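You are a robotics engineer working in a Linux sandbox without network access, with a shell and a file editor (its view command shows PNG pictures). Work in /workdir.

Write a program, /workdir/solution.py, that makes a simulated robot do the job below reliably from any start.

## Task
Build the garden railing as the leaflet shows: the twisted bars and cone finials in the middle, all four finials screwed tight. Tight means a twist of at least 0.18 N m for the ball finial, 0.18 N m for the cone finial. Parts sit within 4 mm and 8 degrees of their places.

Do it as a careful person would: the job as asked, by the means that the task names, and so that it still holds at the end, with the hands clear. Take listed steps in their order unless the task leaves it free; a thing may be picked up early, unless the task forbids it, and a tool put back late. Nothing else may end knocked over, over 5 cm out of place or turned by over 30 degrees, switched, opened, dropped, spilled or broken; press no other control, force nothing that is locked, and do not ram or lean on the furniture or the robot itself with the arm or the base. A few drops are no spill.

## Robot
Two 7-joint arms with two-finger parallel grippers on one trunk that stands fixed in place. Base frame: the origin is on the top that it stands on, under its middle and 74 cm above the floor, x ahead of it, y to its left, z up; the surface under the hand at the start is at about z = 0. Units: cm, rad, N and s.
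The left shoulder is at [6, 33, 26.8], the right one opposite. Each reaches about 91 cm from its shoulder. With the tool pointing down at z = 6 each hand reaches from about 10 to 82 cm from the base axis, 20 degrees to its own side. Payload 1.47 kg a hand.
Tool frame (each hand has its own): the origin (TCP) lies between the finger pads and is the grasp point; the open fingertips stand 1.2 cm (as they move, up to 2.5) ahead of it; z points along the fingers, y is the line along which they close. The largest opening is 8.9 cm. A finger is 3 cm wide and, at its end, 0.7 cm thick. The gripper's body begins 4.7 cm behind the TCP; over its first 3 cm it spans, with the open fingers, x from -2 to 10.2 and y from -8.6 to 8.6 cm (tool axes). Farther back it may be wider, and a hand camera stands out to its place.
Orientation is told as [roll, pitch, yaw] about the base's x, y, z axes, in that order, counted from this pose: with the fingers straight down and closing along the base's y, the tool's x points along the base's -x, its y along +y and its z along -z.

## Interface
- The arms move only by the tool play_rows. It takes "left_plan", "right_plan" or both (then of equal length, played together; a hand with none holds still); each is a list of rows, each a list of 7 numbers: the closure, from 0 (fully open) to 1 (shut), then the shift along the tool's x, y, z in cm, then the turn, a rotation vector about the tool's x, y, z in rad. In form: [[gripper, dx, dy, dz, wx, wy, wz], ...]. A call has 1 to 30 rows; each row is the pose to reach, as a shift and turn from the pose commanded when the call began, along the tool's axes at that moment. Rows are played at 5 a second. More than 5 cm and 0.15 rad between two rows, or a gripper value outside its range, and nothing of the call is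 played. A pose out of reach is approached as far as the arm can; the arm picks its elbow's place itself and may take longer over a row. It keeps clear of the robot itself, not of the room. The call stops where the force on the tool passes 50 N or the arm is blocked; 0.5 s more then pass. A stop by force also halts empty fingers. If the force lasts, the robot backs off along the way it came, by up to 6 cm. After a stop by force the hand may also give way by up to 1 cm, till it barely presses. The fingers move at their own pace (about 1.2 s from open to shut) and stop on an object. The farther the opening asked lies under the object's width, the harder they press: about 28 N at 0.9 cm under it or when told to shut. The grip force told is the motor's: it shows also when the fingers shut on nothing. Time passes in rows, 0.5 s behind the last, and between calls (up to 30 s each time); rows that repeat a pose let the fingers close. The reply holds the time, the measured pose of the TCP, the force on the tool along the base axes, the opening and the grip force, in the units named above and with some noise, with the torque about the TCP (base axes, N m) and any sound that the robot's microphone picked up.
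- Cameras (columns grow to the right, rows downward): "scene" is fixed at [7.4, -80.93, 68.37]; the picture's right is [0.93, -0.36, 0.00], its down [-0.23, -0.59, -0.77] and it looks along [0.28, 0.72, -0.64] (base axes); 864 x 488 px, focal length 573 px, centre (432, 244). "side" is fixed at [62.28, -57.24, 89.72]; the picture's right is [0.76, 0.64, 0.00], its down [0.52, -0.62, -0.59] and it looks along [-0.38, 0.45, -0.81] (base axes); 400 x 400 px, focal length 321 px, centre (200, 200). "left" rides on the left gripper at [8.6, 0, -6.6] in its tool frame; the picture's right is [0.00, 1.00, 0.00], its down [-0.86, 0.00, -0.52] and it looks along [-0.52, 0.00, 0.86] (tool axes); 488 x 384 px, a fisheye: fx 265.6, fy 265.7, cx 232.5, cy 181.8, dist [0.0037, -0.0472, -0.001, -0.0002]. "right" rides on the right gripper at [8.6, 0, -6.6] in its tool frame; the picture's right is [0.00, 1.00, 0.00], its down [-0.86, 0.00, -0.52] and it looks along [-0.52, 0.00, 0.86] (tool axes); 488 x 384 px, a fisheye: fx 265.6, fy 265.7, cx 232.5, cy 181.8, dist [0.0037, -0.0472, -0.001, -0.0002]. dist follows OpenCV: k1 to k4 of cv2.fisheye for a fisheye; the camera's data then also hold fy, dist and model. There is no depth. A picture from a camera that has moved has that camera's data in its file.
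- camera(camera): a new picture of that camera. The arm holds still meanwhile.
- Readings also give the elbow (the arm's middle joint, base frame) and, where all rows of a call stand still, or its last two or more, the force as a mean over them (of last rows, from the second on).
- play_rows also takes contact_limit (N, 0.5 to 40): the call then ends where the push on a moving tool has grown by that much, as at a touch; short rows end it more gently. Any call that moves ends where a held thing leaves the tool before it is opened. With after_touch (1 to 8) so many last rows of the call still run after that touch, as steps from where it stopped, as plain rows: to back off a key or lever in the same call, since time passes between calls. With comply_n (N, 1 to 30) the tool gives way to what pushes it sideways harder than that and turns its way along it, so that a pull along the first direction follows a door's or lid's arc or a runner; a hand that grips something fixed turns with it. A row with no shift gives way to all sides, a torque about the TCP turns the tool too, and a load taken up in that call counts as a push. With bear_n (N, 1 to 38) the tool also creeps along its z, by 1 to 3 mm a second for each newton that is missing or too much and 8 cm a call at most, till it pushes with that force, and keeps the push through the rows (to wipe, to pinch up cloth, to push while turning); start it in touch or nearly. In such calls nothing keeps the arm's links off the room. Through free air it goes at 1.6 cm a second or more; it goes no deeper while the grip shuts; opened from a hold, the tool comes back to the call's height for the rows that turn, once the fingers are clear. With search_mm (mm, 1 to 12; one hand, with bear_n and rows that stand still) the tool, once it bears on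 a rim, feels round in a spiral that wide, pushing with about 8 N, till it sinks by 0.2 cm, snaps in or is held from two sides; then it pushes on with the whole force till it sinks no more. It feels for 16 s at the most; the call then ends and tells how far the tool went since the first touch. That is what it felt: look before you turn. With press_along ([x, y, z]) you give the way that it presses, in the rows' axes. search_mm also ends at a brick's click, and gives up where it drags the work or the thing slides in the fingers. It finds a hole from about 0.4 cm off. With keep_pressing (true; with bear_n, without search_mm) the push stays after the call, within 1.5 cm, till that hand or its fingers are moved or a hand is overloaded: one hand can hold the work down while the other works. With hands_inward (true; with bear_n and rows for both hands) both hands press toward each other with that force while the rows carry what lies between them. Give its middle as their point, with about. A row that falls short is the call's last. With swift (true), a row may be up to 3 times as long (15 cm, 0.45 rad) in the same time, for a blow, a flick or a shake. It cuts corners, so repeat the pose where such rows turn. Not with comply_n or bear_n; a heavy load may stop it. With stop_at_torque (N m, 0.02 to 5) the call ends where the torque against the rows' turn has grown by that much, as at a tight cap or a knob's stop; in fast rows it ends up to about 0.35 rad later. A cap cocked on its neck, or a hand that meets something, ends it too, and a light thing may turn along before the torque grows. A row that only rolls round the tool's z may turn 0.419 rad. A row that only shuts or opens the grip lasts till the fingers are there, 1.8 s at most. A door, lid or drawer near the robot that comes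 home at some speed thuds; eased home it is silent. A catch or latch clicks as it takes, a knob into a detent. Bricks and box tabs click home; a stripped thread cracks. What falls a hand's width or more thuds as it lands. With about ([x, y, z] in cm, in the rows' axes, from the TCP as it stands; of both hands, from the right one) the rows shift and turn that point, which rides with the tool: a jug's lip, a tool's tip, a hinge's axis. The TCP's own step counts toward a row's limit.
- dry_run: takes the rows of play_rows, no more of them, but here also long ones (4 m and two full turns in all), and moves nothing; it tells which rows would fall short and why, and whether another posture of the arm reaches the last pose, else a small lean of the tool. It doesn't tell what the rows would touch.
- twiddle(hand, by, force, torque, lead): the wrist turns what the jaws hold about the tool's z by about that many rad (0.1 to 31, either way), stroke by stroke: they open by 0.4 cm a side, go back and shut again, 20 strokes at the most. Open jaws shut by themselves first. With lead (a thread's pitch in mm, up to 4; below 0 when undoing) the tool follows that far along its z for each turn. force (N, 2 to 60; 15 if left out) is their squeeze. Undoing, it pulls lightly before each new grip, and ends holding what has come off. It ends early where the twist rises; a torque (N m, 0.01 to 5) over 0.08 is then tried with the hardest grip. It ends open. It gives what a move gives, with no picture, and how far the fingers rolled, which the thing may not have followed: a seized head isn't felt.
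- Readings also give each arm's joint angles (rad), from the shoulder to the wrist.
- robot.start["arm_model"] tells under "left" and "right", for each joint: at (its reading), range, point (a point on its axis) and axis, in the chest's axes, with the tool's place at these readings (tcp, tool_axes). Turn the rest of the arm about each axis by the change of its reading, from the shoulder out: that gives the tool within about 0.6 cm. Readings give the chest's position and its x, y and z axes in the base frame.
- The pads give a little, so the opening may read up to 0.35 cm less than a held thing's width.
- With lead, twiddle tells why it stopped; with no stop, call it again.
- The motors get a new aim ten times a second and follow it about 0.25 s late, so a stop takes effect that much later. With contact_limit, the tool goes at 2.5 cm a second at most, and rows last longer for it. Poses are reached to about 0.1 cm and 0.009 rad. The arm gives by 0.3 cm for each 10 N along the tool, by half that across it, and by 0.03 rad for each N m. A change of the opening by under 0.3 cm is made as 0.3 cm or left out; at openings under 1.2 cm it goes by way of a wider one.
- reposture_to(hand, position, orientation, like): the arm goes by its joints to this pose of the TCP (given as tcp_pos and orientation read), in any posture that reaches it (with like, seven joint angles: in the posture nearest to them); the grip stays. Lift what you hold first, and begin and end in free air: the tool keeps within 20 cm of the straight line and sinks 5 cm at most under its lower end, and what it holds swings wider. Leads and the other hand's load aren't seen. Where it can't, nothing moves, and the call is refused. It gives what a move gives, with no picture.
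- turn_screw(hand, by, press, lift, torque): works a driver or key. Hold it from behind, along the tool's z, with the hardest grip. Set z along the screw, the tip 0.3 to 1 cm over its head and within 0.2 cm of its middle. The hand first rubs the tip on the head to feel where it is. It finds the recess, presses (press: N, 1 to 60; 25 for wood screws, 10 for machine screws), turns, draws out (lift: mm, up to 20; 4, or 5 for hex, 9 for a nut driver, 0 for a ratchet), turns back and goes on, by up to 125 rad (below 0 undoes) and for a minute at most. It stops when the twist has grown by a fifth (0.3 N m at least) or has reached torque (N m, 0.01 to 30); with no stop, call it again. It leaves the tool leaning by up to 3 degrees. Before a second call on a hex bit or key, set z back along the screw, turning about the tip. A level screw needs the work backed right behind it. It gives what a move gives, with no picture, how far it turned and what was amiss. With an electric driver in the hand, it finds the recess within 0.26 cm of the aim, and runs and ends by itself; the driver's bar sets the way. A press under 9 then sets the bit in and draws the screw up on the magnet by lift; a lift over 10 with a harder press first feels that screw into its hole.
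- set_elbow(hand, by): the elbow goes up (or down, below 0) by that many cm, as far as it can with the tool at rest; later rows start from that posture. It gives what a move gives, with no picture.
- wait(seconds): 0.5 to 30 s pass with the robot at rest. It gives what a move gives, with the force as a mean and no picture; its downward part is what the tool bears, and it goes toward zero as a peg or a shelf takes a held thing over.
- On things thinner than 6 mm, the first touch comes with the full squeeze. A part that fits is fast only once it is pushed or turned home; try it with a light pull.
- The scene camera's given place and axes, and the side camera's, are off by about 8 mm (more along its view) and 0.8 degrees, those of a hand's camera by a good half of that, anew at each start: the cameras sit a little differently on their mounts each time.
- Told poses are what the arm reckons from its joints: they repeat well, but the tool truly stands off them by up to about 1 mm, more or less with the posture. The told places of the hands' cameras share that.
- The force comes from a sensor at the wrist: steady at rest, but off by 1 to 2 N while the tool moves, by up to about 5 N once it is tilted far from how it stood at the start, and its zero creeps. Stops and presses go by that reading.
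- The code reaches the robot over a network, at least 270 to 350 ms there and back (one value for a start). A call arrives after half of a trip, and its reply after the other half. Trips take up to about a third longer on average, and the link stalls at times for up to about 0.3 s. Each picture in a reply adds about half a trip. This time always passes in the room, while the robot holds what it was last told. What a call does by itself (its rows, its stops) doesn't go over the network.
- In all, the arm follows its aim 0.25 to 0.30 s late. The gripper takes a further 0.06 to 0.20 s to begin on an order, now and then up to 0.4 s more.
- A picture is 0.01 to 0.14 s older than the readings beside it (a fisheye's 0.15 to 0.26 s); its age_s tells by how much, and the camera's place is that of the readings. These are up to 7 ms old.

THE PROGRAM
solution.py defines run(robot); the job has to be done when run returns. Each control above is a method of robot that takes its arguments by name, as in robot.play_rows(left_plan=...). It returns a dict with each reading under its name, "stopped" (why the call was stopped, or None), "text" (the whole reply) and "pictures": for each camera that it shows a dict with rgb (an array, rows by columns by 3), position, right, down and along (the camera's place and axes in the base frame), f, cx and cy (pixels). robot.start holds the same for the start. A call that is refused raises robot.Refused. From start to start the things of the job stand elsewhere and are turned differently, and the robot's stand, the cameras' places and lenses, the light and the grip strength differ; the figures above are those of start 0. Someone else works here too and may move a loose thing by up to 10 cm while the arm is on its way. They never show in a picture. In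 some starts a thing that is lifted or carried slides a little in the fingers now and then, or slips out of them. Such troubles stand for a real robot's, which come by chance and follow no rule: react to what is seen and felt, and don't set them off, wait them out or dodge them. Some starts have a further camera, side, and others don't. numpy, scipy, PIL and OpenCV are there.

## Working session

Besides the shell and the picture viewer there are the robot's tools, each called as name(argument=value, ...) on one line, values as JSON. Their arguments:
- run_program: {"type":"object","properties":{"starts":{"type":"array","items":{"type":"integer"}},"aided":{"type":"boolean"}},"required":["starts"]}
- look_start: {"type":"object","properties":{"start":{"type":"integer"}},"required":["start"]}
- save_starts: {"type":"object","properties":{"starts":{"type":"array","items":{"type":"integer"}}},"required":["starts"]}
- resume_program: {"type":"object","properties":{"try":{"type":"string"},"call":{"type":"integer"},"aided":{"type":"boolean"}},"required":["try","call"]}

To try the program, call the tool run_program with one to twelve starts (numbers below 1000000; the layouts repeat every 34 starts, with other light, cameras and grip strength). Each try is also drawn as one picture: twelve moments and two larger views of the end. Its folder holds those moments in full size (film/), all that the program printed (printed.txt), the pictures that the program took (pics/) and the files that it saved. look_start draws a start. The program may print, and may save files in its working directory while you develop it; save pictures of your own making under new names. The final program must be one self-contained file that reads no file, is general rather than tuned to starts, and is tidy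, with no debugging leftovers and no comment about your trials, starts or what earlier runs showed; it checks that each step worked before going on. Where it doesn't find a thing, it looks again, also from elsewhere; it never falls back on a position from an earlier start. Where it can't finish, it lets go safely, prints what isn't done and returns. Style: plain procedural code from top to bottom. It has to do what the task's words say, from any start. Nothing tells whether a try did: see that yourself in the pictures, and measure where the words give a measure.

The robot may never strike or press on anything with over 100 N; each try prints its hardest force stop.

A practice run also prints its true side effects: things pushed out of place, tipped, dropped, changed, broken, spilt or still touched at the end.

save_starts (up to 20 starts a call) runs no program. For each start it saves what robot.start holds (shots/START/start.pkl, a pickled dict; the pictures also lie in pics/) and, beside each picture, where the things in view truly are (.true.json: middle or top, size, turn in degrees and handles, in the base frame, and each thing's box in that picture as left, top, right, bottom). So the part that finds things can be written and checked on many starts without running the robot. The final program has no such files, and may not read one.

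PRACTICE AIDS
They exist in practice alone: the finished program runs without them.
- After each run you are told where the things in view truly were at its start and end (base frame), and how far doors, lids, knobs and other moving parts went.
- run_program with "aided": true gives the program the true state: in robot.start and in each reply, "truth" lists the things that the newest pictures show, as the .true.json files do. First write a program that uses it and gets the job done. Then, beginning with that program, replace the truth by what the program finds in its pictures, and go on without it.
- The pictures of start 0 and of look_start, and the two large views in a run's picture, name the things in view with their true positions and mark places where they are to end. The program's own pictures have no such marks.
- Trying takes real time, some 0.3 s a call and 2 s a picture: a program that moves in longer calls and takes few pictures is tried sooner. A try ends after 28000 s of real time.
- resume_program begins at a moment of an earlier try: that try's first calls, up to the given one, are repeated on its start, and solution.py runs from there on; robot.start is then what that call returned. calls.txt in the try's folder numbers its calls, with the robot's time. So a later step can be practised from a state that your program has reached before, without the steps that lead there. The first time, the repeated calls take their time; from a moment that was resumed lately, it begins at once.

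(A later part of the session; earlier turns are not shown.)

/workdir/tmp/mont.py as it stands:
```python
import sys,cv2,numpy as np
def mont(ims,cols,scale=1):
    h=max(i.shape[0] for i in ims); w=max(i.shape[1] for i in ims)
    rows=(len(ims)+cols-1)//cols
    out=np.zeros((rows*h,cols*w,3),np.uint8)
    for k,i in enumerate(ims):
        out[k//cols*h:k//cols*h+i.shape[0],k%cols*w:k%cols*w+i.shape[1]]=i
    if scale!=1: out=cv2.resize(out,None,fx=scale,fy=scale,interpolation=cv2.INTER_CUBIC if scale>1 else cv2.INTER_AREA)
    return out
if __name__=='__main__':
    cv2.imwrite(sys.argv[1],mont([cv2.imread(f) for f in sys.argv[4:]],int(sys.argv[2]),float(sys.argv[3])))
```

run_program(starts=[400,401,402,403,404,405,406,407,408,409])

```text
start 400: the program ran to its end; ended at 2515 s after 860 calls; force stops 0; side effects: none; picture: runs/024_start400/film.png
truly, at the start (base frame, cm): foot rail middle [28.2, -6.4, 2.3], turned 172.0 degrees; plain bar middle [37.4, 23.1, 10.3], turned -87.0 degrees; copper knuckle middle [15.7, -43.5, 1.5], turned -138.0 degrees; twisted bar middle [37.1, 28.1, 10.3], turned -87.0 degrees; copper knuckle middle [36.4, -61.6, 1.5], turned 161.0 degrees; twisted bar middle [37.6, 18.1, 10.3], turned -87.0 degrees; copper knuckle middle [28.7, -28.1, 1.5], turned 105.0 degrees; plain bar middle [37.9, 13.1, 10.3], turned -87.0 degrees; copper knuckle middle [26.7, -40.6, 1.5], turned -116.0 degrees; straight rail middle [42.1, -38.6, 1.6], turned -78.0 degrees; scrolled rail middle [48.4, -37.2, 2.8], turned -78.0 degrees; ball finial middle [29.6, 8.9, 2.0], turned -90.0 degrees; cone finial middle [19.0, 32.1, 2.8], turned -102.0 degrees; cone finial middle [22.9, 6.9, 1.2], turned 7.0 degrees; ball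 finial middle [27.7, 24.0, 1.2], turned 134.0 degrees; bar block middle [37.5, 20.6, 2.0], turned -87.0 degrees
truly, at the end (base frame, cm): foot rail middle [28.2, -6.4, 2.3], turned 172.0 degrees; plain bar middle [40.0, -8.1, 10.7], turned -100.0 degrees; copper knuckle middle [16.3, -4.7, 17.0], turned -85.0 degrees; twisted bar middle [32.1, -7.0, 10.7], turned -100.0 degrees; copper knuckle middle [40.1, -8.1, 17.0], turned 94.0 degrees; twisted bar middle [24.2, -5.8, 10.7], turned 80.0 degrees; copper knuckle middle [32.1, -6.9, 17.0], turned 37.0 degrees; plain bar middle [16.3, -4.7, 10.7], turned 80.0 degrees; copper knuckle middle [24.3, -5.8, 17.0], turned -94.0 degrees; straight rail middle [28.1, -6.3, 15.1], turned 172.0 degrees; scrolled rail middle [28.2, -6.3, 20.1], turned -8.0 degrees; ball finial middle [40.0, -8.1, 21.3], turned -69.0 degrees; cone finial middle [32.1, -7.0, 22.0], turned -103.0 degrees; cone finial middle [24.2, -5.8, 22.0], turned 57.0 degrees; ball finial middle [16.3, -4.7, 21.3], turned -36.0 degrees
The railing is built and all four finials are tight.

start 401: the program ran to its end; ended at 3752 s after 1477 calls; force stops 0; side effects: none; picture: runs/024_start401/film.png
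truly, at the start (base frame, cm): foot rail middle [19.6, -12.2, 2.3], turned -92.0 degrees; plain bar middle [44.8, 22.3, 10.3], turned -85.0 degrees; copper knuckle middle [25.8, -48.8, 1.5], turned -19.0 degrees; twisted bar middle [44.4, 27.2, 10.3], turned -85.0 degrees; copper knuckle middle [20.0, -61.5, 1.5], turned 128.0 degrees; twisted bar middle [45.3, 17.3, 10.3], turned -85.0 degrees; copper knuckle middle [20.3, -43.0, 1.5], turned -81.0 degrees; plain bar middle [45.7, 12.3, 10.3], turned -85.0 degrees; copper knuckle middle [47.6, -39.4, 1.5], turned 82.0 degrees; straight rail middle [37.1, -23.7, 1.6], turned -108.0 degrees; scrolled rail middle [47.0, -12.2, 2.4], turned 79.0 degrees; ball finial middle [13.6, 10.6, 2.0], turned -121.0 degrees; cone finial middle [27.6, 34.4, 2.8], turned -64.0 degrees; cone finial middle [29.1, 13.8, 1.2], turned -27.0 degrees; ball finial middle [31.8, 22.5, 2.0], turned -65.0 degrees; bar block middle [45.1, 19.8, 2.0], turned -85.0 degrees
truly, at the end (base frame, cm): foot rail middle [19.5, -12.2, 2.3], turned -92.0 degrees; plain bar middle [19.1, -24.2, 10.7], turned 85.0 degrees; copper knuckle middle [19.7, -8.2, 17.0], turned -50.0 degrees; twisted bar middle [19.7, -8.3, 10.7], turned 176.0 degrees; copper knuckle middle [19.4, -16.2, 17.0], turned -109.0 degrees; twisted bar middle [19.4, -16.2, 10.7], turned -4.0 degrees; copper knuckle middle [20.0, -0.2, 17.0], turned 37.0 degrees; plain bar middle [20.0, -0.3, 10.7], turned 175.0 degrees; copper knuckle middle [19.1, -24.2, 17.0], turned 139.0 degrees; straight rail middle [19.6, -12.2, 15.1], turned -92.0 degrees; scrolled rail middle [19.5, -12.2, 20.1], turned 88.0 degrees; ball finial middle [20.0, -0.3, 21.3], turned 176.0 degrees; cone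 finial middle [19.4, -16.2, 22.0], turned -177.0 degrees; cone finial middle [19.7, -8.3, 22.0], turned 152.0 degrees; ball finial middle [19.1, -24.2, 21.3], turned 76.0 degrees
the part has left the fingers; looking again
the plain bar is not where it was; looking again
the plain bar does not go in; looking again
the scrolled rail has left the fingers; looking again
the part has left the fingers; looking again
The railing is built and all four finials are tight.

start 402: the program ran to its end; ended at 2688 s after 984 calls; force stops 0; side effects: none; picture: runs/024_start402/film.png
truly, at the start (base frame, cm): foot rail middle [34.8, 2.6, 2.3], turned 175.0 degrees; plain bar middle [42.0, 34.5, 10.3], turned -59.0 degrees; copper knuckle middle [10.5, 0.4, 1.5], turned -85.0 degrees; twisted bar middle [39.5, 38.9, 10.3], turned -59.0 degrees; copper knuckle middle [17.9, -39.0, 1.5], turned -37.0 degrees; twisted bar middle [44.6, 30.2, 10.3], turned -59.0 degrees; copper knuckle middle [22.5, -33.5, 1.5], turned 39.0 degrees; plain bar middle [47.1, 25.9, 10.3], turned -59.0 degrees; copper knuckle middle [27.3, -18.8, 1.5], turned -134.0 degrees; straight rail middle [36.1, -27.8, 1.6], turned -92.0 degrees; scrolled rail middle [45.2, -28.8, 2.4], turned -107.0 degrees; ball finial middle [14.3, 25.0, 2.0], turned -61.0 degrees; cone finial middle [28.4, 34.5, 1.2], turned -19.0 degrees; cone finial middle [20.4, 21.6, 1.2], turned -127.0 degrees; ball finial middle [26.4, 41.4, 2.0], turned -128.0 degrees; bar block middle [43.3, 32.4, 2.0], turned -59.0 degrees
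truly, at the end (base frame, cm): foot rail middle [34.8, 2.6, 2.3], turned 175.0 degrees; plain bar middle [46.7, 1.6, 10.7], turned -97.0 degrees; copper knuckle middle [38.8, 2.3, 17.0], turned -60.0 degrees; twisted bar middle [38.7, 2.3, 10.7], turned -97.0 degrees; copper knuckle middle [22.9, 3.8, 17.0], turned -72.0 degrees; twisted bar middle [30.8, 3.0, 10.7], turned -97.0 degrees; copper knuckle middle [30.8, 3.0, 17.0], turned 5.0 degrees; plain bar middle [22.8, 3.7, 10.7], turned -98.0 degrees; copper knuckle middle [46.8, 1.6, 17.0], turned -170.0 degrees; straight rail middle [34.7, 2.6, 15.1], turned 175.0 degrees; scrolled rail middle [34.8, 2.7, 20.1], turned 175.0 degrees; ball finial middle [22.8, 3.7, 21.3], turned 56.0 degrees; cone finial middle [38.7, 2.3, 22.0], turned 125.0 degrees; cone finial middle [30.8, 3.0, 22.0], turned -19.0 degrees; ball finial middle [46.7, 1.6, 21.3], turned 80.0 degrees
the part has left the fingers; looking again
the part has left the fingers; looking again
The railing is built and all four finials are tight.

start 403: the program ran to its end; ended at 2468 s after 915 calls; force stops 0; side effects: none; picture: runs/024_start403/film.png
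truly, at the start (base frame, cm): foot rail middle [28.5, -17.0, 2.3], turned -90.0 degrees; plain bar middle [34.8, 19.4, 10.3], turned -93.0 degrees; copper knuckle middle [45.5, -21.0, 1.5], turned 65.0 degrees; twisted bar middle [35.0, 24.4, 10.3], turned -93.0 degrees; copper knuckle middle [23.3, -57.2, 1.5], turned -122.0 degrees; twisted bar middle [34.5, 14.4, 10.3], turned -93.0 degrees; copper knuckle middle [15.5, -9.5, 1.5], turned 151.0 degrees; plain bar middle [34.2, 9.4, 10.3], turned -93.0 degrees; copper knuckle middle [26.7, -66.9, 1.5], turned -103.0 degrees; straight rail middle [42.1, -39.5, 1.6], turned -95.0 degrees; scrolled rail middle [48.5, -42.0, 2.8], turned 91.0 degrees; ball finial middle [11.0, 2.3, 2.0], turned -75.0 degrees; cone finial middle [12.6, 24.8, 2.8], turned -91.0 degrees; cone finial middle [23.4, 3.0, 1.2], turned 116.0 degrees; ball finial middle [26.0, 11.9, 2.0], turned -88.0 degrees; bar block middle [34.6, 16.9, 2.0], turned -93.0 degrees
truly, at the end (base frame, cm): foot rail middle [28.5, -17.0, 2.3], turned -90.0 degrees; plain bar middle [28.5, -29.0, 10.7], turned 178.0 degrees; copper knuckle middle [28.5, -29.0, 17.0], turned 14.0 degrees; twisted bar middle [28.5, -21.0, 10.7], turned 178.0 degrees; copper knuckle middle [28.4, -13.0, 17.0], turned -63.0 degrees; twisted bar middle [28.5, -13.0, 10.7], turned 178.0 degrees; copper knuckle middle [28.6, -5.1, 17.0], turned -119.0 degrees; plain bar middle [28.5, -5.0, 10.7], turned -3.0 degrees; copper knuckle middle [28.5, -21.0, 17.0], turned -103.0 degrees; straight rail middle [28.5, -17.0, 15.1], turned 90.0 degrees; scrolled rail middle [28.5, -17.1, 20.1], turned 90.0 degrees; ball finial middle [28.5, -5.0, 21.3], turned -78.0 degrees; cone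 finial middle [28.5, -21.0, 22.0], turned -52.0 degrees; cone finial middle [28.5, -13.0, 22.0], turned -101.0 degrees; ball finial middle [28.5, -29.0, 21.3], turned -161.0 degrees
the part has left the fingers; looking again
the part has left the fingers; looking again
The railing is built and all four finials are tight.

start 404: the program ran to its end; ended at 2615 s after 936 calls; force stops 0; side effects: none; picture: runs/024_start404/film.png
truly, at the start (base frame, cm): foot rail middle [23.5, -12.0, 2.3], turned -90.0 degrees; plain bar middle [40.9, 21.6, 10.3], turned -119.0 degrees; copper knuckle middle [1.6, -54.8, 1.5], turned -104.0 degrees; twisted bar middle [43.4, 25.9, 10.3], turned -119.0 degrees; copper knuckle middle [19.7, -44.5, 1.5], turned -19.0 degrees; twisted bar middle [38.4, 17.2, 10.3], turned -119.0 degrees; copper knuckle middle [19.9, -35.8, 1.5], turned -11.0 degrees; plain bar middle [36.0, 12.9, 10.3], turned -119.0 degrees; copper knuckle middle [8.9, -18.9, 1.5], turned -50.0 degrees; straight rail middle [39.6, -34.3, 1.6], turned -86.0 degrees; scrolled rail middle [46.2, -27.8, 2.8], turned 95.0 degrees; ball finial middle [37.9, -13.5, 1.2], turned 19.0 degrees; cone finial middle [22.8, 30.7, 1.2], turned -1.0 degrees; cone finial middle [22.3, 9.2, 1.2], turned 37.0 degrees; ball finial middle [22.4, 19.4, 1.2], turned 29.0 degrees; bar block middle [39.7, 19.4, 2.0], turned -119.0 degrees
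truly, at the end (base frame, cm): foot rail middle [23.5, -12.0, 2.3], turned -90.0 degrees; plain bar middle [23.5, -24.0, 10.7], turned 177.0 degrees; copper knuckle middle [23.5, -24.0, 17.0], turned -68.0 degrees; twisted bar middle [23.5, -16.0, 10.7], turned 178.0 degrees; copper knuckle middle [23.5, -16.0, 17.0], turned 131.0 degrees; twisted bar middle [23.5, -8.0, 10.7], turned 178.0 degrees; copper knuckle middle [23.5, -7.9, 17.0], turned 79.0 degrees; plain bar middle [23.5, 0.0, 10.7], turned 87.0 degrees; copper knuckle middle [23.5, 0.0, 17.0], turned 130.0 degrees; straight rail middle [23.5, -11.9, 15.1], turned -90.0 degrees; scrolled rail middle [23.5, -12.0, 20.1], turned -90.0 degrees; ball finial middle [23.5, -24.0, 21.3], turned 57.0 degrees; cone finial middle [23.5, -16.0, 22.0], turned -172.0 degrees; cone finial middle [23.5, -8.0, 22.0], turned -87.0 degrees; ball finial middle [23.5, 0.0, 21.3], turned -65.0 degrees
the knuckle is not where it was; looking again
The railing is built and all four finials are tight.

start 405: the program ran to its end; ended at 2609 s after 925 calls; force stops 0; side effects: none; picture: runs/024_start405/film.png
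truly, at the start (base frame, cm): foot rail middle [24.9, 8.5, 2.3], turned 4.0 degrees; plain bar middle [41.2, 32.4, 10.3], turned -79.0 degrees; copper knuckle middle [10.6, -17.0, 1.5], turned 113.0 degrees; twisted bar middle [40.2, 37.3, 10.3], turned -79.0 degrees; copper knuckle middle [12.5, -5.8, 1.5], turned -26.0 degrees; twisted bar middle [42.2, 27.5, 10.3], turned -79.0 degrees; copper knuckle middle [53.0, -23.6, 1.5], turned 113.0 degrees; plain bar middle [43.2, 22.6, 10.3], turned -79.0 degrees; copper knuckle middle [26.4, -40.5, 1.5], turned 111.0 degrees; straight rail middle [26.8, -17.9, 1.6], turned -112.0 degrees; scrolled rail middle [32.8, -20.3, 2.8], turned -112.0 degrees; ball finial middle [10.9, 23.8, 1.2], turned -111.0 degrees; cone finial middle [18.4, 39.6, 1.2], turned 164.0 degrees; cone finial middle [27.7, 25.7, 1.2], turned 5.0 degrees; ball finial middle [17.5, 32.5, 2.0], turned -78.0 degrees; bar block middle [41.7, 30.0, 2.0], turned -79.0 degrees
truly, at the end (base frame, cm): foot rail middle [24.9, 8.5, 2.3], turned 4.0 degrees; plain bar middle [36.9, 9.4, 10.7], turned -89.0 degrees; copper knuckle middle [36.9, 9.4, 17.0], turned -93.0 degrees; twisted bar middle [20.9, 8.2, 10.7], turned 93.0 degrees; copper knuckle middle [21.0, 8.2, 17.0], turned -51.0 degrees; twisted bar middle [28.9, 8.8, 10.7], turned -87.0 degrees; copper knuckle middle [13.0, 7.6, 17.0], turned 27.0 degrees; plain bar middle [13.0, 7.6, 10.7], turned -88.0 degrees; copper knuckle middle [28.9, 8.8, 17.0], turned 175.0 degrees; straight rail middle [24.9, 8.5, 15.1], turned 4.0 degrees; scrolled rail middle [24.9, 8.5, 20.1], turned -176.0 degrees; ball finial middle [36.9, 9.4, 21.3], turned -136.0 degrees; cone finial middle [20.9, 8.2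, 22.0], turned 103.0 degrees; cone finial middle [28.9, 8.8, 22.0], turned 99.0 degrees; ball finial middle [13.0, 7.6, 21.3], turned 171.0 degrees
the ball finial is not where it was; looking again
The railing is built and all four finials are tight.

start 406: the program ran to its end; ended at 3723 s after 1581 calls; force stops 0; side effects: none; picture: runs/024_start406/film.png
truly, at the start (base frame, cm): foot rail middle [27.0, 5.0, 2.3], turned -95.0 degrees; plain bar middle [41.0, 39.5, 10.3], turned -86.0 degrees; copper knuckle middle [22.9, -38.7, 1.5], turned 155.0 degrees; twisted bar middle [40.7, 44.5, 10.3], turned -86.0 degrees; copper knuckle middle [39.6, -6.3, 1.5], turned -112.0 degrees; twisted bar middle [41.4, 34.5, 10.3], turned -86.0 degrees; copper knuckle middle [15.9, -22.0, 1.5], turned 31.0 degrees; plain bar middle [41.7, 29.6, 10.3], turned -86.0 degrees; copper knuckle middle [7.8, -7.0, 1.5], turned 95.0 degrees; straight rail middle [41.7, -26.2, 1.6], turned -85.0 degrees; scrolled rail middle [30.7, -37.6, 1.6], turned -93.0 degrees; ball finial middle [32.8, 29.5, 2.0], turned -112.0 degrees; cone finial middle [19.5, 47.9, 1.2], turned -99.0 degrees; cone finial middle [16.2, 26.7, 2.8], turned -99.0 degrees; ball finial middle [18.7, 38.0, 2.0], turned -92.0 degrees; railing leaflet middle [58.6, 12.0, 13.3], turned -88.0 degrees
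truly, at the end (base frame, cm): foot rail middle [27.0, 5.1, 2.3], turned -95.0 degrees; plain bar middle [26.0, -6.8, 10.7], turned -6.0 degrees; copper knuckle middle [27.3, 9.1, 17.0], turned -120.0 degrees; twisted bar middle [26.6, 1.1, 10.7], turned 174.0 degrees; copper knuckle middle [26.0, -6.9, 17.0], turned -177.0 degrees; twisted bar middle [27.3, 9.1, 10.7], turned -6.0 degrees; copper knuckle middle [28.0, 17.1, 17.0], turned 86.0 degrees; plain bar middle [28.0, 17.1, 10.7], turned 173.0 degrees; copper knuckle middle [26.6, 1.1, 17.0], turned -146.0 degrees; straight rail middle [27.0, 5.0, 15.1], turned -95.0 degrees; scrolled rail middle [27.0, 5.1, 20.1], turned 85.0 degrees; ball finial middle [26.0, -6.8, 21.3], turned -142.0 degrees; cone finial middle [26.6, 1.1, 22.0], turned -143.0 degrees; cone finial middle [27.3, 9.1, 22.0], turned -70.0 degrees; ball finial middle [28.0, 17.1, 21.3], turned -131.0 degrees
the part has left the fingers; looking again
the plain bar does not go in; looking again
The railing is built and all four finials are tight.

start 407: the program ran to its end; ended at 2804 s after 992 calls; force stops 0; side effects: none; picture: runs/024_start407/film.png
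truly, at the start (base frame, cm): foot rail middle [37.4, -8.0, 2.3], turned 0.0 degrees; plain bar middle [37.5, 14.1, 10.3], turned -88.0 degrees; copper knuckle middle [49.1, -44.6, 1.5], turned -105.0 degrees; twisted bar middle [37.3, 19.1, 10.3], turned -88.0 degrees; copper knuckle middle [36.6, -54.4, 1.5], turned 32.0 degrees; twisted bar middle [37.6, 9.1, 10.3], turned -88.0 degrees; copper knuckle middle [23.6, -40.8, 1.5], turned -39.0 degrees; plain bar middle [37.8, 4.1, 10.3], turned -88.0 degrees; copper knuckle middle [6.4, -22.0, 1.5], turned 126.0 degrees; straight rail middle [33.1, -36.6, 1.6], turned -70.0 degrees; scrolled rail middle [39.1, -34.4, 2.8], turned -70.0 degrees; ball finial middle [10.9, 6.2, 1.2], turned -41.0 degrees; cone finial middle [38.4, 32.5, 1.2], turned 102.0 degrees; cone finial middle [26.8, 3.5, 1.2], turned 59.0 degrees; ball finial middle [33.6, 25.9, 2.0], turned -63.0 degrees; bar block middle [37.5, 11.6, 2.0], turned -88.0 degrees
truly, at the end (base frame, cm): foot rail middle [37.4, -8.0, 2.3], turned 0.0 degrees; plain bar middle [25.4, -8.1, 10.7], turned 88.0 degrees; copper knuckle middle [33.4, -8.0, 17.0], turned -135.0 degrees; twisted bar middle [33.4, -8.0, 10.7], turned 89.0 degrees; copper knuckle middle [25.4, -8.1, 17.0], turned 2.0 degrees; twisted bar middle [41.4, -7.9, 10.7], turned -92.0 degrees; copper knuckle middle [41.4, -7.9, 17.0], turned 170.0 degrees; plain bar middle [49.4, -7.9, 10.7], turned 88.0 degrees; copper knuckle middle [49.4, -8.0, 17.0], turned 36.0 degrees; straight rail middle [37.5, -7.9, 15.1], turned -180.0 degrees; scrolled rail middle [37.4, -8.0, 20.1], turned -179.0 degrees; ball finial middle [49.4, -7.9, 21.3], turned -104.0 degrees; cone finial middle [33.4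, -8.0, 22.0], turned 98.0 degrees; cone finial middle [41.4, -8.0, 22.0], turned 65.0 degrees; ball finial middle [25.4, -8.1, 21.3], turned 88.0 degrees
The ball finial does not show in its seat; looking for it on the table.
The railing is built and all four finials are tight.

start 408: the program ran to its end; ended at 2600 s after 960 calls; force stops 0; side effects: none; picture: runs/024_start408/film.png
truly, at the start (base frame, cm): foot rail middle [28.2, 1.2, 2.3], turned -176.0 degrees; plain bar middle [41.8, 36.2, 10.3], turned -91.0 degrees; copper knuckle middle [11.6, -16.2, 1.5], turned 59.0 degrees; twisted bar middle [41.9, 41.2, 10.3], turned -91.0 degrees; copper knuckle middle [22.9, -14.6, 1.5], turned 48.0 degrees; twisted bar middle [41.7, 31.2, 10.3], turned -91.0 degrees; copper knuckle middle [25.4, -43.0, 1.5], turned -121.0 degrees; plain bar middle [41.6, 26.2, 10.3], turned -91.0 degrees; copper knuckle middle [17.1, -10.9, 1.5], turned 127.0 degrees; straight rail middle [38.4, -28.4, 1.6], turned -91.0 degrees; scrolled rail middle [50.2, -27.6, 1.6], turned 77.0 degrees; ball finial middle [41.1, 14.2, 1.2], turned 62.0 degrees; cone finial middle [32.8, 38.0, 1.2], turned -18.0 degrees; cone finial middle [16.7, 23.8, 1.2], turned 96.0 degrees; ball finial middle [26.9, 43.5, 1.2], turned -36.0 degrees; bar block middle [41.8, 33.7, 2.0], turned -91.0 degrees
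truly, at the end (base frame, cm): foot rail middle [28.2, 1.2, 2.3], turned -176.0 degrees; plain bar middle [16.2, 0.3, 10.7], turned 92.0 degrees; copper knuckle middle [32.1, 1.5, 17.0], turned -146.0 degrees; twisted bar middle [24.2, 0.9, 10.7], turned 92.0 degrees; copper knuckle middle [16.2, 0.3, 17.0], turned -129.0 degrees; twisted bar middle [32.2, 1.5, 10.7], turned 92.0 degrees; copper knuckle middle [40.1, 2.1, 17.0], turned -87.0 degrees; plain bar middle [40.1, 2.1, 10.7], turned -88.0 degrees; copper knuckle middle [24.2, 0.9, 17.0], turned 12.0 degrees; straight rail middle [28.2, 1.1, 15.1], turned -176.0 degrees; scrolled rail middle [28.1, 1.2, 20.1], turned 5.0 degrees; ball finial middle [16.2, 0.3, 21.3], turned 152.0 degrees; cone finial middle [32.2, 1.5, 22.0], turned 130.0 degrees; cone finial middle [24.2, 0.9, 22.0], turned -17.0 degrees; ball finial middle [40.1, 2.1, 21.3], turned -21.0 degrees
the ball finial cannot be gripped as planned; looking again
The railing is built and all four finials are tight.

start 409: the program ran to its end; ended at 2692 s after 943 calls; force stops 0; side effects: none; picture: runs/024_start409/film.png
truly, at the start (base frame, cm): foot rail middle [27.6, -2.4, 2.3], turned 165.0 degrees; plain bar middle [44.4, 28.5, 10.3], turned -125.0 degrees; copper knuckle middle [30.1, -47.5, 1.5], turned 139.0 degrees; twisted bar middle [47.3, 32.7, 10.3], turned -125.0 degrees; copper knuckle middle [23.8, -21.0, 1.5], turned -26.0 degrees; twisted bar middle [41.6, 24.4, 10.3], turned -125.0 degrees; copper knuckle middle [22.1, -35.3, 1.5], turned -33.0 degrees; plain bar middle [38.7, 20.3, 10.3], turned -125.0 degrees; copper knuckle middle [8.8, -17.1, 1.5], turned 156.0 degrees; straight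 rail middle [39.1, -35.0, 1.6], turned -97.0 degrees; scrolled rail middle [48.0, -45.6, 1.6], turned 96.0 degrees; ball finial middle [16.1, 14.7, 1.2], turned 28.0 degrees; cone finial middle [18.9, 33.3, 1.2], turned 23.0 degrees; cone finial middle [27.2, 13.6, 1.2], turned -164.0 degrees; ball finial middle [24.7, 27.9, 2.0], turned -68.0 degrees; bar block middle [43.0, 26.5, 2.0], turned -125.0 degrees
truly, at the end (base frame, cm): foot rail middle [27.6, -2.4, 2.3], turned 165.0 degrees; plain bar middle [39.2, -5.4, 10.7], turned -107.0 degrees; copper knuckle middle [39.3, -5.4, 17.0], turned -177.0 degrees; twisted bar middle [31.5, -3.4, 10.7], turned -107.0 degrees; copper knuckle middle [31.5, -3.4, 17.0], turned -100.0 degrees; twisted bar middle [23.7, -1.4, 10.7], turned -106.0 degrees; copper knuckle middle [16.0, 0.8, 17.0], turned -78.0 degrees; plain bar middle [16.0, 0.7, 10.7], turned -107.0 degrees; copper knuckle middle [23.7, -1.4, 17.0], turned 112.0 degrees; straight rail middle [27.6, -2.3, 15.1], turned 165.0 degrees; scrolled rail middle [27.6, -2.3, 20.1], turned -15.0 degrees; ball finial middle [16.0, 0.7, 21.3], turned 100.0 degrees; cone finial middle [23.7, -1.4, 22.0], turned 52.0 degrees; cone finial middle [31.5, -3.4, 22.0], turned -156.0 degrees; ball finial middle [39.2, -5.4, 21.3], turned 149.0 degrees
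the scrolled rail cannot be gripped as planned; looking again
The railing is built and all four finials are tight.
```

View /workdir/runs/024_start401/film.png

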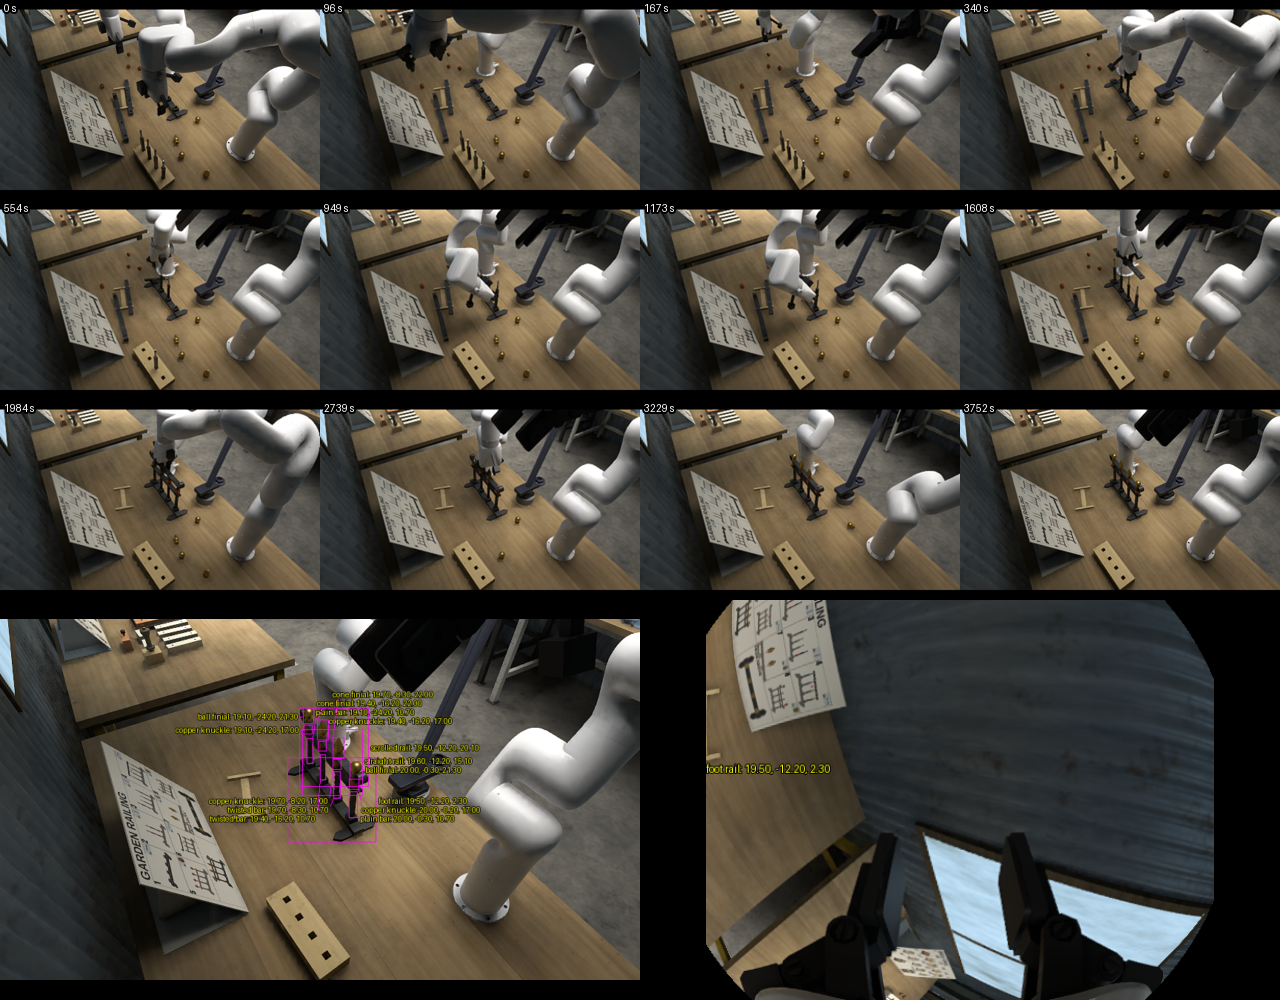

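```bash
cd /workdir; cp solution.py dev_024/solution_final.py; ls runs/024_start401 runs/024_start401/film; head -c 1500 runs/024_start401/calls.txt; for s in 400 401 402 403 404 405 406 407 408 409; do echo $s $(grep -c "torque" runs/024_start$s/calls.txt); done; grep -n "torque\|twiddle" runs/024_start407/calls.txt | cut -c1-260
```

```text
runs/024_start401:
calls.txt
film
film.png
pics
printed.txt
solution.py

runs/024_start401/film:
00_0s.png
01_96s.png
02_167s.png
03_340s.png
04_554s.png
05_949s.png
06_1173s.png
07_1608s.png
08_1984s.png
09_2739s.png
10_3229s.png
11_3752s.png
1 2.4 s reposture_to
2 4.5 s play_rows
3 7.2 s reposture_to
4 9.8 s reposture_to
5 10.2 s camera
6 12.0 s reposture_to
7 12.4 s camera
8 14.7 s reposture_to
9 15.0 s camera
10 18.8 s reposture_to
11 19.1 s camera
12 21.1 s play_rows
13 24.1 s reposture_to
14 26.7 s reposture_to
15 27.0 s camera
16 29.7 s reposture_to
17 30.0 s camera
18 32.3 s reposture_to
19 32.6 s camera
20 37.2 s reposture_to
21 37.5 s camera
22 63.9 s reposture_to
23 64.2 s camera
24 66.8 s reposture_to
25 67.1 s camera
26 69.3 s play_rows
27 72.8 s reposture_to
28 74.5 s play_rows
29 74.8 s camera
30 78.7 s reposture_to
31 79.0 s camera
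32 82.4 s reposture_to
33 82.8 s camera
34 86.5 s reposture_to
35 86.9 s camera
36 88.7 s play_rows
37 92.4 s reposture_to
38 96.0 s reposture_to
39 98.7 s reposture_to
40 100.6 s play_rows
41 100.9 s camera
42 103.2 s play_rows
43 105.5 s reposture_to
44 106.6 s play_rows
45 107.0 s camera
46 109.5 s reposture_to
47 109.8 s camera
48 113.2 s reposture_to
49 113.7 s camera
50 117.3 s reposture_to
51 117.6 s camera
52 127.1 s reposture_to
53 127.4 s camera
54 132.1 s reposture_to
55 132.4 s camera
56 136.0 s reposture_to
57 136.4 s camera
58 138.9 s reposture_to
59 139.2 s camera
60 142.7 s reposture_to
61 145.6 s reposture_to
62 146.0 s camera
63 150.9 s reposture_to
64 151.2 s camera
65 154.5 s reposture_to
66 154.8 s camera
67 159.0 s reposture_to
68 159.3 s camera
69 162.0 s reposture_to
70 162.4 s camera
71 167.3 s reposture_to
72 167.6 s camera
73 169.6 s play_rows
7400 0
401 0
402 0
403 0
404 0
405 0
406 0
407 0
408 0
409 0
499:499 1075.2 s twiddle
502:502 1107.8 s twiddle
505:505 1140.5 s twiddle
508:508 1173.0 s twiddle
511:511 1205.3 s twiddle
514:514 1238.0 s twiddle
517:517 1263.2 s twiddle
621:621 1484.0 s twiddle
624:624 1516.6 s twiddle
627:627 1548.9 s twiddle
630:630 1581.2 s twiddle
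633:633 1613.8 s twiddle
636:636 1646.2 s twiddle
639:639 1672.2 s twiddle
701:701 1824.8 s twiddle
704:704 1857.7 s twiddle
707:707 1889.9 s twiddle
710:710 1922.2 s twiddle
713:713 1954.4 s twiddle
716:716 1986.7 s twiddle
719:719 2022.3 s twiddle
830:830 2293.8 s twiddle
950:950 2570.9 s twiddle
953:953 2603.7 s twiddle
956:956 2636.3 s twiddle
959:959 2668.8 s twiddle
962:962 2701.4 s twiddle
965:965 2733.8 s twiddle
968:968 2759.8 s twiddle
```

```bash
cd /workdir; cat tmp/pics.py; ls runs/024_start401/pics | head -8; ls runs/024_start401/pics | wc -l; for s in 401 406; do echo == $s; python3 - <<EOF
L=[l.split() for l in open('runs/024_start$s/calls.txt')]
n=0;out=[];last=None
for l in L:
    if l[3]=='camera':
        n+=1
        if last is None or float(l[1])-last>25: out.append('\n')
        out.append(f"{n}@{float(l[1]):.0f}"); last=float(l[1])
print(' '.join(out)[:3000])
EOF
done; sed -n 470,625p dev/p5_steps.py
```

```text
exec(open('/workdir/tmp/env.py').read())
import re
d=load(sys.argv[1]); ims=[]
box=tuple(map(int,sys.argv[5].split(','))) if len(sys.argv)>5 else (0,0,488,384); g=float(sys.argv[6]) if len(sys.argv)>6 else .8
sel=sys.argv[2]
for i,p in enumerate(d['pics']):
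    if (i in eval(f'list(np.r_[{sel}])') if re.match(r'^[\d,:]+$',sel) else re.search(sel,p['label'])):
        im=np.uint8(255*(rgb_of(p)[box[1]:box[3],box[0]:box[2],::-1]/255.)**g); im=cv2.resize(im,None,fx=float(sys.argv[4]),fy=float(sys.argv[4]),interpolation=cv2.INTER_AREA if float(sys.argv[4])<1 else cv2.INTER_CUBIC)
        cv2.putText(im,f"{i} {p['hand'][0]} {p['label']}",(3,14),0,.5,(0,0,255),1); ims.append(im)
save(ims,int(sys.argv[3]))
000_left.json
000_left.png
000_right.json
000_right.png
000_scene.json
000_scene.png
000_side.json
000_side.png
468
== 401

 1@10 2@12 3@15 4@19 5@27 6@30 7@33 8@38 
 9@64 10@67 11@75 12@79 13@83 14@87 15@101 16@107 17@110 18@114 19@118 20@127 21@132 22@136 23@139 24@146 25@151 26@155 27@159 28@162 29@168 30@178 31@187 32@193 33@199 
 34@226 35@244 36@249 37@267 38@272 39@295 40@305 41@328 42@333 43@350 44@355 45@378 46@392 
 47@418 48@421 49@424 50@428 51@436 52@438 53@441 54@445 55@456 56@468 57@481 58@489 59@500 60@520 61@534 
 62@566 63@569 
 64@606 65@612 66@625 67@630 68@646 69@649 70@653 71@657 72@663 73@666 74@668 75@672 76@682 77@687 78@699 79@718 80@723 81@740 82@746 83@768 84@779 85@782 
 86@811 87@817 88@828 89@831 90@841 91@850 92@856 93@875 94@880 
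 95@964 96@969 97@988 98@993 
 99@1077 100@1082 101@1101 102@1106 
 103@1191 104@1196 105@1214 106@1219 
 107@1304 108@1309 109@1328 110@1333 
 111@1452 112@1454 113@1457 114@1461 115@1468 116@1470 117@1473 118@1476 119@1492 120@1497 121@1508 122@1511 123@1521 124@1529 125@1534 126@1553 127@1558 128@1582 129@1589 130@1592 131@1605 132@1610 133@1622 134@1636 135@1646 136@1649 137@1668 138@1674 139@1694 140@1702 141@1705 142@1720 143@1725 144@1745 145@1755 146@1758 147@1773 148@1778 149@1798 150@1810 151@1813 152@1828 153@1834 154@1854 155@1860 156@1864 
 157@1891 158@1893 159@1896 160@1900 161@1907 162@1910 163@1914 164@1917 165@1924 166@1929 167@1938 168@1941 169@1964 170@1970 171@1992 172@2001 173@2019 174@2023 
 175@2056 176@2060 177@2074 178@2079 179@2094 180@2099 
 181@2330 
 182@2356 183@2373 184@2376 
 185@2402 186@2408 187@2420 188@2424 
 189@2461 190@2465 191@2478 192@2483 193@2498 194@2503 
 195@2744 
 196@2771 197@2785 198@2789 199@2807 200@2812 201@2829 202@2834 
 203@3116 
 204@3142 205@3166 206@3170 
 207@3196 208@3198 209@3201 210@3204 211@3210 212@3213 213@3217 214@3221 215@3232 216@3241 217@3253 218@3256 
 219@3301 220@3305 221@3321 222@3326 223@3344 224@3349 
 225@3435 226@3440 227@3457 228@3462 
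 229@3722 
 230@3749
== 406

 1@9 2@12 3@14 4@18 5@25 6@28 7@31 8@36 
 9@64 10@66 11@69 12@73 13@76 14@80 15@88 16@90 17@93 18@98 19@102 20@105 21@115 22@120 23@129 24@140 25@146 26@148 27@153 28@166 29@172 30@192 31@212 32@217 33@235 34@240 35@262 36@271 37@295 38@300 39@320 40@325 41@348 42@358 43@381 44@386 45@404 46@409 
 47@450 48@460 49@485 50@488 51@491 52@495 53@499 54@502 55@506 56@510 57@516 58@524 59@539 60@542 
 61@571 62@580 63@589 64@594 65@604 66@616 67@621 68@640 69@645 
 70@731 71@736 72@754 73@759 
 74@843 75@848 76@868 77@874 
 78@957 79@962 80@981 81@986 
 82@1070 83@1075 84@1094 85@1100 
 86@1218 87@1221 88@1224 89@1228 90@1234 91@1237 92@1240 93@1243 94@1252 95@1258 96@1274 97@1277 98@1287 99@1298 100@1303 101@1324 102@1329 
 103@1415 104@1420 105@1441 106@1446 
 107@1533 108@1538 109@1559 110@1564 
 111@1651 112@1656 113@1677 114@1682 
 115@1769 116@1774 117@1795 118@1800 
 119@1901 120@1908 121@1911 122@1924 123@1930 124@1942 125@1955 126@1966 127@1969 128@1984 129@1989 130@2009 131@2023 132@2027 133@2042 134@2047 135@2072 136@2085 137@2089 138@2105 139@2110 140@2130 141@2140 142@2144 143@2166 144@2171 
 145@2222 146@2245 147@2249 148@2265 149@2270 150@2283 151@2291 
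 152@2321 153@2324 154@2349 155@2354 156@2375 157@2378 
 158@2424 159@2427 160@2444 161@2449 162@2464 163@2469 
 164@2678 
 165@2704 166@2724 167@2727 
 168@2763 169@2768 170@2775 171@2778 172@2792 173@2797 174@2811 175@2816 
 176@3029 
 177@3054 178@3064 179@3067 180@3085 181@3090 182@3108 183@3113 
 184@3334 
 185@3362 186@3375 187@3378 
 188@3406 189@3410 190@3427 191@3432 192@3448 193@3453 
 194@3694 
 195@3721
    if S["hold"]:
        release(hold)
        withdraw(hand, 4)


# ---------------------------------------------------------------- putting a part in its place

def held_pose(hold):
    return tool_now(hold["hand"]) @ hold["held"]


def held_height(hold):
    return held_pose(hold)[2, 3]


def lower(hold, height, step=0.08, limit=2.5):
    """Lowers the held part till its foot is at this height. Returns whether it touched something before."""
    hand = hold["hand"]
    touched = slide(hand, raised(S["aim"][hand], height - held_height(hold)), step=step, contact_limit=limit)
    check_hold()
    return bool(touched)


def lift(hold, height):
    slide(hold["hand"], raised(S["aim"][hold["hand"]], height - held_height(hold)), step=1.0)
    check_hold()


def shift_to(hold, spot, height, step=0.1):
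    """Shifts the held part till its foot is over the spot at this height. Returns whether it touched on the way."""
    miss = np.r_[spot, height] - held_pose(hold)[:3, 3]
    touched = slide(hold["hand"], shifted(S["aim"][hold["hand"]], miss), step=step, contact_limit=3)
    check_hold()
    return bool(touched)


def with_held(view, kind, held):
    """The view without the things on the table, except where a held rail hides them: its holes have to show."""
    clear = without(view, drawn(besides()))
    if kind in RAILS:
        rail = silhouette(view, apply(view["tool"] @ held, SHAPES[kind]["points"]), SHAPES[kind])
        clear["free"] |= view["free"] & cv2.erode(rail, np.ones((9, 9), np.uint8))
    return clear


def measure_held(hold, views):
    """Fits the part's pose in the fingers anew: how it has swung, and how it has slid unless that has been felt."""
    kind, gauged, base = hold["kind"], hold.get("gauged", False), hold["held"]
    views = [with_held(view, kind, base) for view in views]
    if kind in PROFILES:
        base = hold["gripped"] @ pose(UP * gauged * (inverse(hold["gripped"]) @ base)[2, 3])
    about, back = base @ pose((0, 0, hold["height"])), pose((0, 0, -hold["height"]))
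    model = SHAPES["bar end" if kind in BARS else kind]

    def best(swings, across, depth, pitch, slides=(0,), shifts=(0,)):
        fits = []
        for shift, slid, swung in product(shifts, slides, swings):
            start = nudged(about, (shift, 0, -slid, 0, swung, 0))
            spread = (across, max(across, 0.1), depth, 0.01, pitch, 0.01 if kind in RAILS else 1e-4)
            x, quality = fit(lambda x: [(view, model, view["tool"] @ nudged(start, x) @ back) for view in views],
                             spread, swell=model["swell"])
            merit = quality - 0.03 * abs(shift) - 0.01 * slid - min(0.3 * abs(swung), 0.09)
            fits.append((merit, x + (shift, 0, -slid, 0, swung, 0), nudged(start, x) @ back))
        debug("held", kind, len(fits), *[np.round(v, 2) for v in max(fits, key=lambda entry: entry[0])[:2]])
        return max(fits, key=lambda entry: entry[0])

    if kind in RAILS:
        quality, x, held = best((0, 0.15, -0.15), 0.3, 0.3, 0.05, shifts=(0, 0.5, -0.5, 1, -1))
        if abs(x[2]) < 0.4 or gauged:
            held = held @ pose((0, 0, -x[2]))
    elif kind in PROFILES:
        quality, x, held = best((0, 0.3, -0.3)[:1 + 2 * (kind in FINIALS)], 0.01, 0.3, 0.05)
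        if abs(x[2]) < 0.25 or gauged:
            swung = abs(x[4]) > 0.1
            quality, x, held = best([x[4] * swung], 0.03, 1e-4, 0.05 if swung else 0.003)
    elif held_by_pin(hold) and not gauged:
        quality, x, held = best([0], 0.1, 1.0, 0.003, slides=(0, 1.5, 3, 4.5))
    else:
        quality, x, held = best((0, 0.05, -0.05, 0.12, -0.12), 0.1, 1e-4, 0.05)
        if quality < 0.65:
            quality, x, held = best(np.arange(-1.19, 0.6, 0.07), 0.1, 1e-4, 0.05)
    if quality > 0.25:
        hold["held"] = held
    if kind in FINIALS:
        if apart(hold["held"], hold["gripped"])[1] > 0.14:
            raise Astray(f"the {NAMES[kind]} has swung in the fingers")
        hold["held"] = pose(hold["held"][:3, 3], hold["gripped"][:3, :3])


def measure_seat(hold, views, x):
    """Fits the railing anew, and returns the frame of the foot as it is best taken for this seat."""
    kind = hold["kind"]
    views = [without(view, [(SHAPES[kind], view["tool"] @ hold["held"])]) for view in views]
    if not find_railing(views):
        raise Astray("the railing is not where it was")
    if kind in BARS:
        return fit_pose([without(view, drawn(besides(S["foot"]))) for view in views], SHAPES["foot"], foot(),
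                        (0.2, 0.2, 0, 0, 0, 0.02), (3, 2, 2))[0]
    if kind in FINIALS:
        top = joined([(SHAPES[thing["kind"]], thing["seat"]) for thing in built() if thing["kind"] not in BARS])
        found, quality = fit_pose(views, top, foot(), (0.15, 0.15, 0, 0, 0, 0.01), (3, 2, 2))
        debug("top", (inverse(foot()) @ found)[:2, 3], round(quality, 2))
        return found
    shifts = []
    for place in (-4, 4) if kind in RAILS else (x,):
        pin = foot() @ pose((place, 0, SOCKET_FLOOR))
        found, quality = fit_pose(views, SHAPES["pin"], pin, (0.15, 0.15, 0, 0, 0, 0), (4, 3, 2, 2))
        debug("pin", (inverse(pin) @ found)[:2, 3], round(quality, 2))
        shifts += [found[:3, 3] - pin[:3, 3]] * (quality > 0.4)
    return shifted(foot(), np.mean(shifts, 0)) if shifts else foot()


def sight(hold, x, spin):
    """Looks at the held part and its seat from two sides. Returns the seat."""
    hand, kind, views = hold["hand"], hold["kind"], []
    for spot in sightings(kind, hold["held"], foot() @ flat_pose(x, 0, hover_z(kind), spin)):
        if slide(hand, spot, contact_limit=6):
            lift(hold, held_height(hold) + 2)
        pause()
        views.append(look(hand))
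    check_hold()
    measure_held(hold, views)
    return measure_seat(hold, views, x) @ flat_pose(x, 0, SEAT_Z[kind], spin)


def come_over(hold, seat, entry):
    """Brings the held part's foot down to just over the rim of a seat. Returns whether it touched something before.

    A ball finial comes down a little farther in, and only then moves over: the scroll leaves its foot no spare room.
    """
    hand, steps = hold["hand"], [(seat, 0.9, 0.2), (seat, 0.3, 0.1)]
    if hold["kind"] == "ball":
        inside = shifted(seat, 0.3 * inward(seat))
        steps = [(inside, 1.3, 0.3), (inside, 0.2, 0.1), (seat, 0.2, 0.06)]
    slide(hand, raised(steps[0][0], max(held_height(hold), entry + 1.3) - seat[2, 3]) @ inverse(hold["held"]))
    for frame, height, step in steps:
        if shift_to(hold, frame[:2, 3], entry + height, step):
            return True
    debug("over", (inverse(seat) @ held_pose(hold))[:2, 3])
    return False


def inward(seat):
    """The direction along the railing from a seat toward the middle."""
    return foot()[:3, 0] * np.sign(foot()[:3, 0] @ (foot() - seat)[:3, 3])


def gauge(hold, seat):
    """Touches the seat's rim with the part, a little off its middle, to learn how low the part is in the fingers."""
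    hand, entry = hold["hand"], entry_z(hold["kind"])
    across = S["aim"][hand][:3, 1]
    aside = across * np.copysign(0.9 if hold["kind"] in BARS else 0.6, across @ (foot() - seat)[:3, 3])
    if come_over(hold, shifted(seat, aside), entry):
        lift(hold, held_height(hold) + 0.5)
    if lower(hold, min(held_height(hold) - 1.0, entry - 0.6), 0.06, 2):
        slid = held_height(hold) - entry
```

```bash
cd /workdir; ls runs/024_start401/pics | sed -n 9,14p; cat runs/024_start401/pics/$(ls runs/024_start401/pics | sed -n 9p); cat tmp/env.py; cat > tmp/raw.py <<'EOF'
import sys,glob,cv2,numpy as np
run,sel,cols,scale=sys.argv[1],sys.argv[2],int(sys.argv[3]),float(sys.argv[4])
box=tuple(map(int,sys.argv[5].split(','))) if len(sys.argv)>5 else (0,0,488,384)
F=[f for f in sorted(glob.glob(f'/workdir/runs/{run}/pics/*.png')) if '/000_' not in f]
ims=[]
for i in eval(f'list(np.r_[{sel}])'):
    im=cv2.imread(F[i-1])[box[1]:box[3],box[0]:box[2]]; im=np.uint8(255*(im/255.)**.8)
    im=cv2.resize(im,None,fx=scale,fy=scale,interpolation=cv2.INTER_AREA if scale<1 else cv2.INTER_CUBIC)
    cv2.putText(im,F[i-1].split('/')[-1][:-4],(3,14),0,.5,(0,0,255),1); ims.append(im)
while len(ims)%cols: ims.append(ims[0]*0)
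cv2.imwrite('/workdir/tmp/a.png',np.vstack([np.hstack(ims[k:k+cols]) for k in range(0,len(ims),cols)]))
EOF
python3 tmp/raw.py 024_start401 "88:100,119:128" 5 0.6
```

```text
006_left.json
006_left.png
008_left.json
008_left.png
011_left.json
011_left.png
{"position": [18.11, 6.11, 49.57], "right": [0.0006, 1.0, -0.0033], "down": [0.9039, 0.0009, 0.4279], "along": [0.4279, -0.0032, -0.9039], "f": 265.6, "cx": 232.5, "cy": 181.8, "fy": 265.7, "dist": [0.0037, -0.0472, -0.001, -0.0002], "model": "fisheye", "age_s": 0.234}import sys,pickle
sys.path.insert(0,'/workdir/tmp')
src=''.join(open(f'/workdir/dev/{n}').read() for n in open('/workdir/dev/parts.txt').read().split())
exec(src)
from mont import mont
def load(run):
    d=pickle.load(open(f'/workdir/runs/{run}/data.pkl' if not run.endswith('pkl') else run,'rb')); S.clear(); S.update({'tried':[]}|d['S'],leeway=0.0)
    import glob
    files=[f for f in sorted(glob.glob(f'/workdir/runs/{run}/pics/*.png'),key=lambda f:int(f.split('/')[-1].split('_')[0])) if not f.split('/')[-1].startswith('000')]
    for p,f in zip(d['pics'],files): p['file']=f
    return d
def rgb_of(p): return p['rgb'] if 'rgb' in p else cv2.imread(p['file'])[:,:,::-1].copy()
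def view_of(p):
    v=dict(p,rgb=rgb_of(p)); v['dist']=[float(k) for k in v['dist']]; v['image']=cv2.GaussianBlur(np.float32(v['rgb']),(0,0),.6); v['free']=np.ones(v['image'].shape[:2],np.uint8)
    if v['hand']: remount(v)
    return v
def overlay(v,items,box=None,sc=3,g=.7):
    x0,y0,x1,y1=box or (0,0,v['rgb'].shape[1],v['rgb'].shape[0])
    im=np.uint8(255*(v['rgb'][y0:y1,x0:x1,::-1]/255.)**g); im=cv2.resize(im,None,fx=sc,fy=sc,interpolation=cv2.INTER_CUBIC)
    for it in items:
        if isinstance(it,np.ndarray): px=project(v,it)
        else:
            m=outline(v,apply(it[1],it[0]['points']),it[0])
            if not m: continue
            px=m[3]
        for p in px:
            q=((p-(x0,y0)+.5)*sc-.5)
            if abs(q).max()<1e4: cv2.circle(im,(int(q[0]*16),int(q[1]*16)),16,(0,255,0),-1,cv2.LINE_AA,4)
    return im
def save(ims,cols): cv2.imwrite('/workdir/tmp/a.png',mont(ims,cols,1))
def truths(d):
    allt={}
    for T in [d['start'].get('truth',[])]+[p['truth'] or [] for p in d['pics']]:
        for t in T: allt[t['name'],tuple(np.round(np.array(t['centre'])/2)) if t['name'] not in ('foot rail','railing leaflet','bar block','rail rest') else 0]=t
    out=[]
    for t in allt.values():
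        if not any(u['name']==t['name'] and norm(np.array(u['centre'])-t['centre'])<1 for u in out): out.append(t)
    return out
SURVEY=[136,137,138,139,140,141,142,144,145,153,157,158]
KIND={'foot rail':'foot','plain bar':'plain','twisted bar':'twisted','copper knuckle':'knuckle','straight rail':'straight','scrolled rail':'scrolled','ball finial':'ball','cone finial':'cone','bar block':'block','rail rest':'rest','railing leaflet':'leaflet'}
HALF={'foot':2.3,'plain':9.5,'twisted':9.5,'knuckle':1.5,'straight':.4,'scrolled':1.6,'ball':1.95,'cone':2.75,'block':2,'rest':.6,'leaflet':13.3}
LOG=[]
def debug(*a): LOG.append(a)
def compare(things,T):
    out=[]
    for t in things:
        grp=[g for g in (RAILS,BARS,('knuckle',),FINIALS) if t['kind'] in g]
        if not grp: continue
        C=[u for u in T if KIND[u['name']] in grp[0]]
        if not C: out.append(t['kind'][:3]+'?'); continue
        mid=apply(t['pose'],(0,0,HALF[t['kind']])); u=min(C,key=lambda u:norm(mid-u['centre']))
        e=mid-u['centre']; tl=np.degrees(lean(t['pose'])); dt=abs(tl-u['tilt'])
        if t['kind'] in('knuckle','straight'): dt=min(dt,abs(180-tl-u['tilt']))
        bad=norm(e)>.6 or dt>15 or KIND[u['name']]!=t['kind']
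        out.append((bad,f"{'BAD ' if bad else ''}{t['kind'][:3]}{'/'+u['name'][:3] if KIND[u['name']]!=t['kind'] else ''} e{norm(e[:2]):.1f},{e[2]:.1f} t{tl:.0f}/{u['tilt']}"))
    return out
```

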